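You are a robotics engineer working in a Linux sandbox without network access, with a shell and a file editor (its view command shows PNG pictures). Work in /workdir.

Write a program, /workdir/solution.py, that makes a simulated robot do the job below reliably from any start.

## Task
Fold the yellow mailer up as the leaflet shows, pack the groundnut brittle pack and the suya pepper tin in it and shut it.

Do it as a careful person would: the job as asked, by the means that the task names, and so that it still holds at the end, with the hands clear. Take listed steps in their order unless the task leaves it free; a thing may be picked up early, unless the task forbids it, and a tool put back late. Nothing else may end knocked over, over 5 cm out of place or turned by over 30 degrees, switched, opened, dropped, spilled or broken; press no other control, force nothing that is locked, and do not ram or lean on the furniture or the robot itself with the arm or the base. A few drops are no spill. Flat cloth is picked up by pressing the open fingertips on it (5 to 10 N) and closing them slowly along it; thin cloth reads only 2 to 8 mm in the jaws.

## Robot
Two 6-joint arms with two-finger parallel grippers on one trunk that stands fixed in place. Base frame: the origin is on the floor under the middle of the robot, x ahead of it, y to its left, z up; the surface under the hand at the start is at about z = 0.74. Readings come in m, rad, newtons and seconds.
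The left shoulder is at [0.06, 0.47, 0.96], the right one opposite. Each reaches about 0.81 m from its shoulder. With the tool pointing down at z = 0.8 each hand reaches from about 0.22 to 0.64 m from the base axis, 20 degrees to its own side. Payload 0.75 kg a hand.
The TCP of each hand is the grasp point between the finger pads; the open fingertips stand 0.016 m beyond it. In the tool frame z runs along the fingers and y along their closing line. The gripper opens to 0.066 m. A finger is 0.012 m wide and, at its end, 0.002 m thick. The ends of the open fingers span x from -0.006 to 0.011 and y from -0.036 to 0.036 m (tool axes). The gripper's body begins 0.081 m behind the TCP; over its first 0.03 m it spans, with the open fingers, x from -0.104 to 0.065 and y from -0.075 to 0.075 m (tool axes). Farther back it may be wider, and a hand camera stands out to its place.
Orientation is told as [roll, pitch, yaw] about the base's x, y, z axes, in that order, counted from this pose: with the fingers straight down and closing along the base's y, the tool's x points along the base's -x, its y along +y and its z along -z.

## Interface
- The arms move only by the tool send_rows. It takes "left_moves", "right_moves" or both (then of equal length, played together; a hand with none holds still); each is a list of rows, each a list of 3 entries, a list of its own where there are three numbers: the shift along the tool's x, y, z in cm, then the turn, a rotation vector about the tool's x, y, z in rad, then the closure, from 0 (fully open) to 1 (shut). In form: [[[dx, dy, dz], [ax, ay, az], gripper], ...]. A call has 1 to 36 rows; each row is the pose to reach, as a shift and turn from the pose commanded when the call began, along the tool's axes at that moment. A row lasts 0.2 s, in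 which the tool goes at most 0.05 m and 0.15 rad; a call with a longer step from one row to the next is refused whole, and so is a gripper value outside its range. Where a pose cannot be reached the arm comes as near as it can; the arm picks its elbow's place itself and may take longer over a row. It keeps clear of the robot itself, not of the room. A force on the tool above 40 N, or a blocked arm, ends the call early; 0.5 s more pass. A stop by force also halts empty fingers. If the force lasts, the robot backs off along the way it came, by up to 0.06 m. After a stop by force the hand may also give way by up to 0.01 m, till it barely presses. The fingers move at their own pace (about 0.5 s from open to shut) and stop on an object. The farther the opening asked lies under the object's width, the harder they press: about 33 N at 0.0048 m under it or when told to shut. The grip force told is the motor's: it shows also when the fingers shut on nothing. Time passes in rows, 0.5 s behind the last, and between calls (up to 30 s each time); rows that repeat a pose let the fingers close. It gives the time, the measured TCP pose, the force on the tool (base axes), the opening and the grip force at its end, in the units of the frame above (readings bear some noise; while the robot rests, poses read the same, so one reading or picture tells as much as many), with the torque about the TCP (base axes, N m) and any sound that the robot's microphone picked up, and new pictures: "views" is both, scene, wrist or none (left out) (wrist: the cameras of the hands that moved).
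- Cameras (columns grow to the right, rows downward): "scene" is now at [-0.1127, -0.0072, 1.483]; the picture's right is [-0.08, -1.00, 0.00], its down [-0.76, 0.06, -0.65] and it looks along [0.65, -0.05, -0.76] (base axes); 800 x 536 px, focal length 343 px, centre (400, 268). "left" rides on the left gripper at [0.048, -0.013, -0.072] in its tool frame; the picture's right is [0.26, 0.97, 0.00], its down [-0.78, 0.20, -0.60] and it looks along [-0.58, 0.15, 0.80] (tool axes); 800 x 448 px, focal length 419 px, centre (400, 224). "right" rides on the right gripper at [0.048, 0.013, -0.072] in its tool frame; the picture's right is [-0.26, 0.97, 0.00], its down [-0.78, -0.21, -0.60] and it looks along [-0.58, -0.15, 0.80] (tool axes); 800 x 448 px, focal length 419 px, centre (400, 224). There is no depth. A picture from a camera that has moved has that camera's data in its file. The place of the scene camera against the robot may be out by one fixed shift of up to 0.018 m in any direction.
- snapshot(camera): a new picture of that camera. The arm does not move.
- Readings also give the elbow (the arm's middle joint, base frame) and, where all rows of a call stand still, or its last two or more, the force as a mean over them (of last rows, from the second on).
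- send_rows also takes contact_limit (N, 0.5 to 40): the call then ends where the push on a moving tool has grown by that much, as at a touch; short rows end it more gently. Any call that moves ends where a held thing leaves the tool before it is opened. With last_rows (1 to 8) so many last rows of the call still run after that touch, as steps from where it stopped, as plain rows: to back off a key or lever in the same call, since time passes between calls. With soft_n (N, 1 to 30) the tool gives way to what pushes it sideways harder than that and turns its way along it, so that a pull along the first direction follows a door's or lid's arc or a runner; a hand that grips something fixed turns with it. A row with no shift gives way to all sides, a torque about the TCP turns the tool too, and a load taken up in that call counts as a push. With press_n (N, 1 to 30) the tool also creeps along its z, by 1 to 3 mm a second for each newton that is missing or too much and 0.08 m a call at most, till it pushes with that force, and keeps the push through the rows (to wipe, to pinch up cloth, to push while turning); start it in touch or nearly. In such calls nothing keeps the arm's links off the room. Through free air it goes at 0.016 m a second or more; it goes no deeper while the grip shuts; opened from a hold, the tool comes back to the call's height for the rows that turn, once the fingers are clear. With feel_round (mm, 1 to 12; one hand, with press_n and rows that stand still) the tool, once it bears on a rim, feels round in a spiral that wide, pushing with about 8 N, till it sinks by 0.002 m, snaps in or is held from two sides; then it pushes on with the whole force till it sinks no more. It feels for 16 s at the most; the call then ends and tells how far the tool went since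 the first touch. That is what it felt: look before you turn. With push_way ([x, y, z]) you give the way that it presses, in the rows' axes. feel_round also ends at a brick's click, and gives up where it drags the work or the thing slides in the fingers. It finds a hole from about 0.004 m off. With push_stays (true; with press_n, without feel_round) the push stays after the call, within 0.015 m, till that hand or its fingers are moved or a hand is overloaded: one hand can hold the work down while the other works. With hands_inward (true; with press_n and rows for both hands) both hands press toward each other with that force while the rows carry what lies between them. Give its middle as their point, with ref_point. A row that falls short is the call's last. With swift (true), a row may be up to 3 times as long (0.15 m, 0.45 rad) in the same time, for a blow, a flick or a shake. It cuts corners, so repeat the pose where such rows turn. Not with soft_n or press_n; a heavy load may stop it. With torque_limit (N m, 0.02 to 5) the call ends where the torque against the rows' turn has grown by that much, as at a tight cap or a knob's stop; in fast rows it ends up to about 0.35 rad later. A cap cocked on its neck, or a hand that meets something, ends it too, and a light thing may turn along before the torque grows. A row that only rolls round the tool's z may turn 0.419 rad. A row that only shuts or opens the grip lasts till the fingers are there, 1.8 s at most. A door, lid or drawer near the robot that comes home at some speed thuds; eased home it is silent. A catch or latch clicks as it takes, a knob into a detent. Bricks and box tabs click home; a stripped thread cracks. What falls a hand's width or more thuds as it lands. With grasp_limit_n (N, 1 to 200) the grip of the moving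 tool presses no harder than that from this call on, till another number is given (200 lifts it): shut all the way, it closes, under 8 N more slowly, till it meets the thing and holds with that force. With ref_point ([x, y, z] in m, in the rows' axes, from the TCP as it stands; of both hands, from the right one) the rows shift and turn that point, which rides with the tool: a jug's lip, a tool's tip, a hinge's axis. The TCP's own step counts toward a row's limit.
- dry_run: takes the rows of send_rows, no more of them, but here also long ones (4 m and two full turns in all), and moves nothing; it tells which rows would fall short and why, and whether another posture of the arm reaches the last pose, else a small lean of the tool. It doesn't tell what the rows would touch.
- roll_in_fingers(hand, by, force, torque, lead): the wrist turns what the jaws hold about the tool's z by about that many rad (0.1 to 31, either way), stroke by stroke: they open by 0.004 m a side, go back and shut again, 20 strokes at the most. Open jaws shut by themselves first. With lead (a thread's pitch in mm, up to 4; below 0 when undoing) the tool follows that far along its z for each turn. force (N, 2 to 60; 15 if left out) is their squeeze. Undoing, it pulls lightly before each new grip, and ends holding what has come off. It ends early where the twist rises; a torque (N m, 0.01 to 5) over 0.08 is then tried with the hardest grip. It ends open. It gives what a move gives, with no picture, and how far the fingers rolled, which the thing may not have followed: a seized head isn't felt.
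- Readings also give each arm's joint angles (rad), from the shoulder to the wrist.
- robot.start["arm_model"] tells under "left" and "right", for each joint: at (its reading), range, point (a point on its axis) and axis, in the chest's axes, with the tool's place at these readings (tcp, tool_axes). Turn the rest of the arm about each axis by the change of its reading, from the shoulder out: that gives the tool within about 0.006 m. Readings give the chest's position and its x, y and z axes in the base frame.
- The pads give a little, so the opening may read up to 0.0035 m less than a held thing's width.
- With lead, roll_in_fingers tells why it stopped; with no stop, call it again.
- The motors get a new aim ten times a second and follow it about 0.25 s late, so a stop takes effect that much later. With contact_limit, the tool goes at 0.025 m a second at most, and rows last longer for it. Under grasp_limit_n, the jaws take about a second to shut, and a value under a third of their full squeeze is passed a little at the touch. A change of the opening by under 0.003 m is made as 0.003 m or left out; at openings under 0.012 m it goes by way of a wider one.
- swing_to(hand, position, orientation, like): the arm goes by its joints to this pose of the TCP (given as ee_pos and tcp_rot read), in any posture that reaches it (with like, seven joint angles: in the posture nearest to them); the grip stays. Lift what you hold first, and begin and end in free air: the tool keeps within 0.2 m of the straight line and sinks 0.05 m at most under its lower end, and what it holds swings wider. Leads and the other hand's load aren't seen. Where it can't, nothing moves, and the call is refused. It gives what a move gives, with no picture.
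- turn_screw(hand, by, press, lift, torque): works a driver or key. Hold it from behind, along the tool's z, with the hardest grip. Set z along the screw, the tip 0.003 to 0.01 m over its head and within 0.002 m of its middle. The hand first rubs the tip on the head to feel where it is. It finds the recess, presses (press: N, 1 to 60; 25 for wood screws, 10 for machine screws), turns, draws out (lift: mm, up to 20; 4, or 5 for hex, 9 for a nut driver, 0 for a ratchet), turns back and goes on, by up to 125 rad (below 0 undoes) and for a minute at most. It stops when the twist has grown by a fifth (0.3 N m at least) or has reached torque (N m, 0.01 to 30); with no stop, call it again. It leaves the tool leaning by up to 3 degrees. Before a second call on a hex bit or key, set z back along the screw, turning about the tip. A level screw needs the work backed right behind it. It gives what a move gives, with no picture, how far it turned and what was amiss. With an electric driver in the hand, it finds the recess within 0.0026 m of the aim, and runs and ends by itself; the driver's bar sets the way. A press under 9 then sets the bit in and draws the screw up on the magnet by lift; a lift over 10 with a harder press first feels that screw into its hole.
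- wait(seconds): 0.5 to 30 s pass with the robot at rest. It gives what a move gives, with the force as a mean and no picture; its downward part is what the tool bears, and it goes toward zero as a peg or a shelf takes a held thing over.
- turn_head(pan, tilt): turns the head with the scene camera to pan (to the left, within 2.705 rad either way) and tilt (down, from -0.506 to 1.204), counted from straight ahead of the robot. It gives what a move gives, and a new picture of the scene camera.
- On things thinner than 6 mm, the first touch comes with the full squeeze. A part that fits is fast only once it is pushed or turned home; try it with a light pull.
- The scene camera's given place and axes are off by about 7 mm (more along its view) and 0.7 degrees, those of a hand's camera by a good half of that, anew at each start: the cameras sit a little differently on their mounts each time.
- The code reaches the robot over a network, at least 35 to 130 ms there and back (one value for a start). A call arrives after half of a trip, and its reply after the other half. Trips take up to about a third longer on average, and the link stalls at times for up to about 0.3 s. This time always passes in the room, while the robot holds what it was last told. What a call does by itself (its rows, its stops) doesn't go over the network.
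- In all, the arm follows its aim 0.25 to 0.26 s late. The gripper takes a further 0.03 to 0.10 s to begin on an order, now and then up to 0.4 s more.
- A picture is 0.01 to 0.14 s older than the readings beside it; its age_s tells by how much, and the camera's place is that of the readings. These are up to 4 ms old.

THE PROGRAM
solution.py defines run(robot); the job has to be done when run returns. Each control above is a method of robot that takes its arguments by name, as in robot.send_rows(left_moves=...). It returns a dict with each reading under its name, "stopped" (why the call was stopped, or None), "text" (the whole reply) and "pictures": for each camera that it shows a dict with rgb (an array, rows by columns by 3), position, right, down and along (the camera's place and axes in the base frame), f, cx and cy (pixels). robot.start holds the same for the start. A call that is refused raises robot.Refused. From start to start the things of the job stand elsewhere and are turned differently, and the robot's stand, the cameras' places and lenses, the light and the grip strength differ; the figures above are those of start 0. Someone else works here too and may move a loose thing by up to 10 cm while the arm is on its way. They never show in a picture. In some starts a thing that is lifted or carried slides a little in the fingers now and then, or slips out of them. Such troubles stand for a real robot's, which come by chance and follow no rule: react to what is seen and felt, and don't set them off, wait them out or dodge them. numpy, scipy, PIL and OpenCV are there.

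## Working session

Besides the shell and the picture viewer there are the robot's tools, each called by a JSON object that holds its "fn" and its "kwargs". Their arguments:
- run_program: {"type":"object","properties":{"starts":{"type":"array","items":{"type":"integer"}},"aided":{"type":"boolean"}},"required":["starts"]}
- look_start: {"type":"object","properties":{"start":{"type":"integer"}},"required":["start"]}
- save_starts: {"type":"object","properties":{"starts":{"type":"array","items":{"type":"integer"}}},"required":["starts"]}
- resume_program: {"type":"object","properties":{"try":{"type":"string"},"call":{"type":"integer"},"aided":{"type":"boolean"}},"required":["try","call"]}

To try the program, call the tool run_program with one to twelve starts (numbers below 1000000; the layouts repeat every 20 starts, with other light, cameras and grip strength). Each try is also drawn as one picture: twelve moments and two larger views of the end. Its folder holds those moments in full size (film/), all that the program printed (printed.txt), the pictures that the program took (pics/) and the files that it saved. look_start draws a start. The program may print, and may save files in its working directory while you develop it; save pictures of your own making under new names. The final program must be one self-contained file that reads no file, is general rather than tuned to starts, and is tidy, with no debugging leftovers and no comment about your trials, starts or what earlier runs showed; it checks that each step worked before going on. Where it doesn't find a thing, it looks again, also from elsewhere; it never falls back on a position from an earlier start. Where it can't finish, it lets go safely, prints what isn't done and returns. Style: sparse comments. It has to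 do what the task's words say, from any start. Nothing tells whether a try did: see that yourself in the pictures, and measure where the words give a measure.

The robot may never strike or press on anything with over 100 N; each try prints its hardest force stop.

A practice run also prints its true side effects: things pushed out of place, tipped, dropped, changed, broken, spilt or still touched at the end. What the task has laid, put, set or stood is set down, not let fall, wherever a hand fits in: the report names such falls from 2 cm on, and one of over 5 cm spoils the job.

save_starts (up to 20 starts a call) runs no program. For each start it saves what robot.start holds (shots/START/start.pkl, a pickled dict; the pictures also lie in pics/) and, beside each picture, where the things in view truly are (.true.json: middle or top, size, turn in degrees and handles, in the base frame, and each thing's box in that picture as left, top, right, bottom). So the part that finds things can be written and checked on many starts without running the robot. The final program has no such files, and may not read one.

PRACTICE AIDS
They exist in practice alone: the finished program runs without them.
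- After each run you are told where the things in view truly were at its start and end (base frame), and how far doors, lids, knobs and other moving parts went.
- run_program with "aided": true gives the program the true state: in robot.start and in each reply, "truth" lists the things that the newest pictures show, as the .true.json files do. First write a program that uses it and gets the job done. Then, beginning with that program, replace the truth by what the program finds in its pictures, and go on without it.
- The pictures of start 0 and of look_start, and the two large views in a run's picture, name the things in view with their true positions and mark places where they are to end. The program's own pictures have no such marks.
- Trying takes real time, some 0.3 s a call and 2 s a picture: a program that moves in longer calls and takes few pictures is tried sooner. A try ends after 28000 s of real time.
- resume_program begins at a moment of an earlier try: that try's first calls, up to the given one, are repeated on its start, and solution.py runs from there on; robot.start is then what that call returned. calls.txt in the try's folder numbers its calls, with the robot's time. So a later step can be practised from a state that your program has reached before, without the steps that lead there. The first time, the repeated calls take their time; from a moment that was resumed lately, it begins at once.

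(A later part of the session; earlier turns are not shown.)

```bash
cd /workdir && cat src/a_core.py && cat src/dbg.py && cat mock.py build.py && cat lg sh.py
```

```text
"""Folds the mailer, packs the tin and the pack, and shuts it. Lengths are in mm, angles in degrees unless said."""
import cv2
import numpy as np
from scipy.ndimage import map_coordinates
from scipy.optimize import least_squares
from scipy.spatial.transform import Rotation

TABLE = 740.0
CARD = 3.0
JOINTS = [0, 1, 3, 4, 5, 6]
DOWN = np.diag([-1.0, 1.0, -1.0])
X, Y, Z = np.eye(3)


class Failed(Exception):
    """The job cannot go on."""


class Stopped(Exception):
    """A step went wrong and has to be begun anew."""


def vec(*a):
    return np.array(a, float)


def unit(v):
    return np.asarray(v, float) / np.linalg.norm(v)


def rotm(v):
    return cv2.Rodrigues(np.asarray(v, float))[0]


def rotv(R):
    return Rotation.from_matrix(R).as_rotvec()


def turn(axis, degrees):
    return rotm(np.radians(degrees) * unit(axis))


def sin(degrees):
    return np.sin(np.radians(degrees))


def cos(degrees):
    return np.cos(np.radians(degrees))


def tan(degrees):
    return np.tan(np.radians(degrees))


def nearest_rotation(M):
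    u, _, v = np.linalg.svd(np.array(M, float))
    return u @ v


def axes(z, y):
    """Tool orientation with the fingers along z and their closing line as near to y as that allows."""
    z = unit(z)
    y = unit(y - z * np.dot(y, z))
    return np.column_stack([np.cross(y, z), y, z])


# ---------------------------------------------------------------- arms

TIP = vec(3, 0, 16)
OPEN_WIDTH = 66.0
STIFFNESS = vec(80, 280, 350, 55, 80, 14)
POSTURE = vec(0.5, -0.1, 2.1, 0, 1.2, -0.3)


class Arm:
    """One arm: its kinematics, its calibration and what it was last told."""

    def __init__(self, name, start):
        model = start["arm_model"][name]
        chest = vec(0, 0, start["chest position"][2]) * 1000
        self.name = name
        self.side = 1 if name == "left" else -1
        self.at = vec(*model["at"])[JOINTS]
        self.limits = np.array(model["range"])[JOINTS]
        self.points = np.array(model["point"])[JOINTS] * 1000 + chest
        self.axes = np.array([unit(a) for a in np.array(model["axis"])[JOINTS]])
        self.tool = vec(*model["tcp"]) * 1000 + chest, nearest_rotation(np.array(model["tool_axes"]).T)
        self.offset = np.zeros(6)
        self.finger = 0
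        self.grip = 0.0
        self.lean = np.zeros(6)
        self.read(start)
        self.told, self.q, self.load = self.reading, self.joints, np.zeros(3)
        cam = start["pictures"][name]
        p, R = self.told
        self.mount = (nearest_rotation([cam["right"], cam["down"], cam["along"]]) @ R,
                      R.T @ (vec(*cam["position"]) * 1000 - p))

    def read(self, reply):
        self.joints = vec(*reply[self.name + "_joint angles"])[JOINTS]
        self.reading = (vec(*reply[self.name + "_ee_pos"]) * 1000,
                        Rotation.from_euler("xyz", reply[self.name + "_tcp_rot"]).as_matrix() @ DOWN)
        self.width = reply[self.name + "_gripper_width"] * 1000

    def give_way(self):
        """After a stop the robot holds the pose that it has got to."""
        self.q, self.lean = self.joints + self.offset, np.zeros(6)
        self.told = self.order(self.q, np.zeros(3))

    def chain(self, q):
        R, t, points, spins = np.eye(3), np.zeros(3), [], []
        for axis, point, angle in zip(self.axes, self.points, q - self.at):
            points.append(R @ point + t)
            spins.append(R @ axis)
            Q = rotm(axis * angle)
            R, t = R @ Q, R @ (point - Q @ point) + t
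        return R @ self.tool[0] + t, R @ self.tool[1], np.array(points), np.array(spins)

    def solve(self, p, R, q):
        q = np.array(q, float)
        for _ in range(40):
            p1, R1, points, spins = self.chain(q)
            miss = np.r_[p - p1, 200 * rotv(R @ R1.T)]
            if np.abs(miss).max() < 0.02:
                break
            J = np.r_[np.cross(spins, p1 - points).T, 200 * spins.T]
            step = np.linalg.solve(J.T @ J + np.eye(6), J.T @ miss)
            q += step * min(1, 0.4 / np.abs(step).max())
        return q

    def tip(self, grip=None):
        """The working point in the tool's frame: the tip of one finger, or the middle between both."""
        return TIP + self.finger * (1 - (self.grip if grip is None else grip)) * OPEN_WIDTH / 2 * Y

    def pose(self, q=None):
        """Where the working point and the tool are at these true joint angles (as measured, if left out)."""
        p, R = self.chain(self.joints + self.offset if q is None else q)[:2]
        return p + R @ self.tip(), R

    @property
    def aim(self):
        return self.pose(self.q)

    def camera(self, joints):
        p, R = self.chain(joints + self.offset)[:2]
        return self.mount[0] @ R.T, p + R @ self.mount[1]

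    def order(self, q, load):
        """The pose to command so that the soft joints come to q and press with the given force."""
        p, R, points, spins = self.chain(q)
        lever = lambda j, c: np.cross(spins[j], c - points[j])[2] / 1000
        play = vec(.002, .003 + .025 * abs(lever(1, points[4])), .008, .003, .0035, .003)
        sag = -vec(0, .042 * lever(1, points[4]), .033 * lever(2, points[4]), .05 * lever(3, p), .012 * lever(4, p), 0)
        self.lean = np.clip(self.lean + (q - self.q) / (0.25 * play), -1, 1)
        self.q, self.load = q, load
        torque = np.cross(spins, p + R @ TIP - points) @ load / 1000
        return self.chain(q - self.offset + play * self.lean - sag + torque / STIFFNESS)[:2]


class To:
    """A waypoint; what is left out stays as it was."""

    def __init__(self, p=None, R=None, grip=None, load=None):
        self.values = p, R, grip, load


def within_limits(rows):
    """Splits the steps that are too long for one row. Each arm's list begins with the pose that it has now."""
    out = {arm: [] for arm in rows}
    for i in range(1, min(map(len, rows.values()))):
        steps = {arm: (r[i][0] - r[i - 1][0], rotv(r[i][1] @ r[i - 1][1].T), r[i][2] - r[i - 1][2]) for arm, r in rows.items()}
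        count = 1 + int(max(max(np.linalg.norm(shift) / 49.5, np.linalg.norm(spin) / 0.149) for shift, spin, _ in steps.values()))
        for arm, (shift, spin, closing) in steps.items():
            p, R, grip = rows[arm][i - 1]
            out[arm] += [(p + f * shift, rotm(f * spin) @ R, float(np.clip(grip + f * closing, 0, 1)))
                         for f in np.arange(1, count + 1) / count]
    return out


class Rig:
    """Both arms and the calls that move them."""

    def __init__(self, robot):
        self.robot = robot
        self.left, self.right = self.arms = Arm("left", robot.start), Arm("right", robot.start)
        self.reply = robot.start

    def take(self, reply):
        self.reply = reply
        for arm in self.arms:
            arm.read(reply)
        return reply

    def swing(self, arm, p, R):
        """Goes to a pose by the joints, which also makes the commanded pose known again after a stop."""
        q = arm.solve(p - R @ arm.tip(), R, POSTURE)
        told = arm.chain(q - arm.offset)[:2]
        self.take(self.robot.swing_to(hand=arm.name, position=(told[0] / 1000).tolist(), like=np.insert(q, 2, 0).tolist(),
                                      orientation=Rotation.from_matrix(told[1] @ DOWN).as_euler("xyz").tolist()))
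        arm.told, arm.q, arm.lean, arm.load = told, q, np.zeros(6), np.zeros(3)
        LOG.note(self, [arm])  #DBG

    def wait(self, seconds):
        self.take(self.robot.wait(seconds=seconds))

    def move(self, paths, step=25.0, swivel=6.5, rest=0, views="none", **options):
        """Leads the arms together through their waypoints, at so many mm and degrees a row."""
        rows = {arm: [] for arm in paths}
        now = {arm: (*arm.aim, arm.grip, arm.load) for arm in paths}
        for i in range(max(map(len, paths.values()))):
            goal = {arm: tuple(old if new is None else new for old, new in zip(now[arm], path[i].values))
                    if i < len(path) else now[arm] for arm, path in paths.items()}
            spin = {arm: rotv(goal[arm][1] @ now[arm][1].T) for arm in paths}
            count = 1
            for arm in paths:
                angle = np.linalg.norm(spin[arm])
                way = np.linalg.norm(goal[arm][0] - now[arm][0]) + angle * np.linalg.norm(arm.tip())
                way += abs(goal[arm][2] - now[arm][2]) * 25
                way += np.linalg.norm(goal[arm][3] - now[arm][3]) * 2
                count = max(count, int(np.ceil(max(way / step, np.degrees(angle) / swivel) - 1e-3)))
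            for arm in paths:
                for f in np.arange(1, count + 1) / count:
                    p, grip, load = (now[arm][k] + f * (goal[arm][k] - now[arm][k]) for k in (0, 2, 3))
                    R = rotm(spin[arm] * f) @ now[arm][1]
                    q = arm.solve(p - R @ arm.tip(grip), R, arm.q)
                    LOG.reach(arm, q, p - R @ arm.tip(grip), R, grip)  #DBG
                    rows[arm].append((*arm.order(q, load), float(np.clip(grip, 0, 1))))
            now = goal
        rows = within_limits({arm: [(*arm.told, arm.grip)] + rows[arm] + rows[arm][-1:] * rest for arm in paths})
        total = min(map(len, rows.values()))
        for first in range(0, total, 36):
            moves = {}
            for arm in paths:
                p0, R0 = arm.told
                moves[arm.name + "_moves"] = [[(R0.T @ (p - p0) / 10).tolist(), rotv(R0.T @ R).tolist(), grip]
                                              for p, R, grip in rows[arm][first:first + 36]]
                *arm.told, arm.grip = rows[arm][first:first + 36][-1]
            if first + 36 >= total and views != "none":
                options["views"] = views
            self.take(self.robot.send_rows(**moves, **options))
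            LOG.note(self, list(paths))  #DBG
            short = [arm for arm in paths if arm.name + " hand out of reach" in self.reply["text"]]
            if self.reply["stopped"] or short:
                for arm in self.arms if self.reply["stopped"] else short:
                    arm.give_way()
                raise Stopped(self.reply["stopped"] or "out of reach")

    def go(self, arm, *waypoints, **options):
        self.move({arm: waypoints}, **options)


import pickle, base64
SHORT={'front wall':'F','back wall':'B','lid':'lid','tuck flap':'tuck','left front ear':'lfe','right front ear':'rfe','left back ear':'lbe','right back ear':'rbe','left outer wall':'lo','left wall top':'lt','left inner wall':'li','right outer wall':'ro','right wall top':'rt','right inner wall':'ri','left lid wing':'lw','right lid wing':'rw'}
class Log:
    def __init__(s): s.seen={}; s.f=None; s.place=None; s.n=0; s.tag=''; s.T={}; s.last=''; s.warn=set(); s.A=None; s.H={}; s.gap={}; s.lim=8
    def __call__(s,*a):
        if s.f is None: s.f=open('log.txt','w')
        print(*a,file=s.f); s.f.flush()
    def truth(s,r):
        for t in r.get('truth',[]) or []: s.T[t['name']]=t
        T=s.T; o=''
        if 'yellow mailer' in T:
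            m=T['yellow mailer']; o+='M(%d %d %d)y%d t%d '%(*[round(v*1000) for v in m['centre']],m['yaw'],m['tilt'])
        for k,v in SHORT.items():
            if 'yellow mailer '+k in T:
                a=round(T['yellow mailer '+k]['now'])
                if abs(a-s.seen.get(v,0))>=1: o+='%s=%d '%(v,a); s.seen[v]=a
        h=o.split('t',1)[0]
        if h==s.last: o=o.split(' ',4)[-1]
        s.last=h; return '# '+o if o else ''
    def angles(s): return s.A if s.A is not None else {k[14:]:v['now'] for k,v in s.T.items() if 'now' in v}
    def clear(s,arm,p,R,grip):
        H={k:s.place.local(v@R.T+p) for k,v in hand_points(arm.side,grip).items()}; s.H[arm.name]=H
        for k,v in gaps(H,s.angles()).items(): s.gap[arm.name[0]+':'+k]=min(v,s.gap.get(arm.name[0]+':'+k,99))
        if len(s.H)==2:
            from scipy.spatial import cKDTree
            a,b=[np.vstack(list(h.values()))[::3] for h in s.H.values()]; s.gap['hands']=min(s.gap.get('hands',99),cKDTree(a).query(b,distance_upper_bound=60)[0].min()-15)
    def reach(s,arm,q,p,R,grip=1.):
        s.grip=grip
        e=np.linalg.norm(arm.chain(q)[0]-p)
        if e>1 or (q<arm.limits[:,0]+.03).any() or (q>arm.limits[:,1]-.05).any() or q[2]<0.3: s.warn.add('REACH %s %.0f %s'%(arm.name,e,np.round(q,1)))
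        P=GB@R.T+p
        d=np.hypot(np.maximum(P[:,0]-172,0),np.maximum(P[:,2]-833,0)).min()
        if d<14: s.warn.add('DECK %s %.0f'%(arm.name,d))
        if s.place is not None: s.clear(arm,p,R,s.grip)
        if P[:,2].min()<746: s.warn.add('TABLE %s %.0f'%(arm.name,P[:,2].min()-740))
    def note(s,rig,tag,arms):
        s.n+=1; r=rig.reply; f=lambda v:' '.join('%.0f'%x for x in v)
        t='%d %s '%(s.n,s.tag or tag); s.tag=''
        B=s.place.R if s.place else np.eye(3); c=s.place.origin if s.place else 0
        for a in arms:
            p=a.pose()[0]; t+='|%s p(%s) e(%s) F(%s) w%.0f/%.0f '%(a.name[0].upper(),f((p-c)@B),f((p-a.aim[0])@B),f(vec(*r[a.name+'_wrist_force'])@B),a.width,r[a.name+'_gripper_force'])
        if r.get('stopped'): t+='STOP '+str(r['stopped'])[:200]
        ex=[l for l in r['text'].split('\n') if not l.startswith(('left_','right_','clock','chest','head','left joints','right joints','stop'))]
        t+=' '.join('%s=%.0f'%(k,v) for k,v in s.gap.items() if v<(2 if 'fing' in k else s.lim)); s.gap={}
        if s.warn: t+=' '+' '.join({w[:4]:w for w in sorted(s.warn,reverse=True)}.values()); s.warn=set()
        s(t,' '.join(ex)[:200],s.truth(r))
    def true_place(s):
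        m=s.T['yellow mailer']; return Place(m['centre'][0]*1000,m['centre'][1]*1000,m['yaw'])
LOG=Log()
GB=np.array([(x,y,z) for xs,ys,zs in (((-24,24),(-75,75),(-81,-112)),((41,63),(-25,25),(-69,-91)),((-104,-60),(-25,25),(-105,-160))) for x in xs for y in ys for z in zs],float)
np.set_printoptions(precision=2,suppress=True,linewidth=200)


class Counted:
    def __init__(s,robot,n=0): s._r=robot; s.n=n; s.start=robot.start; s.Refused=robot.Refused
    def __getattr__(s,k):
        f=getattr(s._r,k)
        def g(**kw):
            r=f(**kw); s.n+=1; LOG.n=s.n-1; return r
        return g
def checkpoint(job,name):
    st={k:v for k,v in job.__dict__.items() if k not in('robot','reply')}
    pickle.dump((job.robot.n,st,LOG.T),open('state_%s.pkl'%name,'wb')); LOG('== checkpoint',name,'call',job.robot.n,'t',job.reply['clock'])
def restore(cls,robot,blob):
    n,st,T=pickle.loads(base64.b64decode(blob)); job=cls.__new__(cls); job.__dict__.update(st); job.robot=Counted(robot,n); job.reply=robot.start; LOG.T=T; LOG.place=job.box
    return job
import sys,types
def _reg():
    m=types.ModuleType('sol'); sys.modules['sol']=m
    for k,v in list(globals().items()):
        if isinstance(v,type) and k in ('Arm','Place','View','Job','Rig','Mailer','Good'): v.__module__='sol'; setattr(m,k,v)



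def _box(x,y,z,st=9):
    g=[np.linspace(a,b,max(2,int(abs(b-a)/st)+1)) for a,b in (x,y,z)]
    P=np.stack(np.meshgrid(*g),-1).reshape(-1,3)
    return P[sum((P[:,i]==g[i][0])|(P[:,i]==g[i][-1]) for i in range(3))>0]
_HP={}
def hand_points(side,grip):
    k=(side,round(grip,1))
    if k not in _HP:
        F=[]
        for z in np.arange(6,-81,-6.):
            f=min(1,(16-z)/65); P=_box((-2-22*f,8+18*f),(6*f,2.2+26*f),(z,z),6)+[0,33*(1-k[1]),0]; F+=[P,P*[1,-1,1]]
        _HP[k]={'fing':np.vstack(F),'rail':_box((-24,24),(-75,75),(-112,-81)),'cam':_box((24,63),(-14*side-11,-14*side+11),(-91,-69)),
                'hous':np.r_[_box((-104,-60),(-25,25),(-160,-105)),_box((-60,-24),(-15,15),(-150,-115))],'wrist':_box((-28,28),(-30,30),(-215,-112),14)}
    return _HP[k]
_SD={}
def gaps(H,angles):
    if not _SD:
        for n,pn in PANELS.items():
            m=np.zeros((700,700),np.uint8); cv2.fillPoly(m,[np.int32(np.round(np.array(pn[3])+[350,250]))],1); _SD[n]=cv2.distanceTransform(1-m,cv2.DIST_L2,5)
    out={}
    for n,(R,t) in fold(angles).items():
        for k,P in H.items():
            Q=(P-t)@R; ij=np.clip(np.int32(Q[:,:2]+[350.5,250.5]),0,699)
            d=np.hypot(_SD[n][ij[:,1],ij[:,0]],np.maximum(abs(Q[:,2]-1.5)-1.5,0)).min()
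            if k!='fing' or d<2 and LOG.A is not None: out[k+'/'+SHORT.get(n,n)]=d
    return out
# mock.py : runs solution.py's run() against a perfect robot (angles from LOG.A if the experiment sets it)
import sys,os,numpy as np
src=open('solution.py').read(); g={'__name__':'sol0'}; exec(compile(src,'solution.py','exec'),g)
LOG=g['LOG']; Rig=g['Rig']; Job=g['Job']
class Bot:
    start={}; Refused=Exception
    def __getattr__(s,k):
        def f(**kw):
            r={'stopped':None,'text':'','clock':0,'left_wrist_force':[0,0,0],'right_wrist_force':[0,0,0]}
            return r
        return f
def take(self,reply):
    self.reply=reply
    for a in self.arms: a.joints=a.q-a.offset; a.width=66*(1-a.grip)
    return reply
Rig.take=take; Job.scene=lambda s:None
LOG.f=sys.stdout; g['MOCK']=True; g['checkpoint']=lambda *a:None
_n=LOG.note
def note(rig,tag,arms):
    LOG.n+=1; t='%s '%(LOG.tag or tag); LOG.tag=''
    t+=' '.join('%s=%.0f'%(k,v) for k,v in LOG.gap.items() if v<(2 if 'fing' in k else 12)); LOG.gap={}
    print(t,*{w[:4]:w for w in sorted(LOG.warn,reverse=True)}.values(),*[a.name[0]+str(np.round(a.q,1)) for a in arms]); LOG.warn=set()
LOG.note=note
g['run'](Bot())
import sys,glob,base64
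# build.py expfile [run_prefix checkpoint]
src=''.join(open('src/'+f).read() for f in ('a_core.py','dbg.py','b_vision.py','b2_fit.py','c_task.py','d_fold.py'))
e=open('lib.py').read()+open(sys.argv[1]).read(); blob=''
if len(sys.argv)>2:
    R=sorted(glob.glob('runs/'+sys.argv[2]+'*'))[-1]; b=open(f'{R}/state_{sys.argv[3]}.pkl','rb').read(); blob=base64.b64encode(b).decode()
    print(R,[l for l in open(R+'/log.txt') if l.startswith('== checkpoint '+sys.argv[3]+' ')])
open('solution.py','w').write(src+'_reg()\nBLOB=%r\n'%blob+e+'''
_run=run
def run(robot):
    try: _run(robot)
    except Failed as e: LOG('FAILED',e)
''')
compile(open('solution.py').read(),'s','exec')
#!/bin/bash
R=$(ls -d /workdir/runs/* | tail -1); [ -n "$1" ] && R=$(ls -d /workdir/runs/$1* | tail -1)
grep -v '^left [0-9]\|^right [0-9]' $R/log.txt | cut -c1-${2:-230}; grep -i -A12 traceback $R/printed.txt
import sys,glob,os
from mont import *
# sh.py run|last cols scale kind[:i,j,k | :a-b]   (indices into the list of that kind's pictures)
R=sys.argv[1]
R=sorted(glob.glob('runs/*'))[-1] if R=='last' else sorted(glob.glob('runs/'+R+'*'))[-1]
cols=int(sys.argv[2]); sc=float(sys.argv[3])
if os.path.exists('m1.png'): os.remove('m1.png')
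N={'r':'right','l':'left','s':'scene','a':'*'}; fs=[]
for i in sys.argv[4:]:
    al=[f for f in sorted(glob.glob(f'{R}/pics/*_{N[i[0]]}.png')) if '/000_' not in f]
    fs+=al if len(i)==1 else sum([eval('al[%s]'%k) if ':' in k else [al[int(k)]] for k in i[1:].split(',')],[])
ims=[]
for f in fs:
    im=cv2.imread(f)
    if 'scene' in f: im=cv2.resize(im[150:374,200:600],None,fx=2,fy=2,interpolation=cv2.INTER_CUBIC)
    cv2.putText(im,os.path.basename(f)[:5],(5,30),0,1,(255,255,255),2); ims.append(im)
mont(ims,cols,'m1.png',sc)
```

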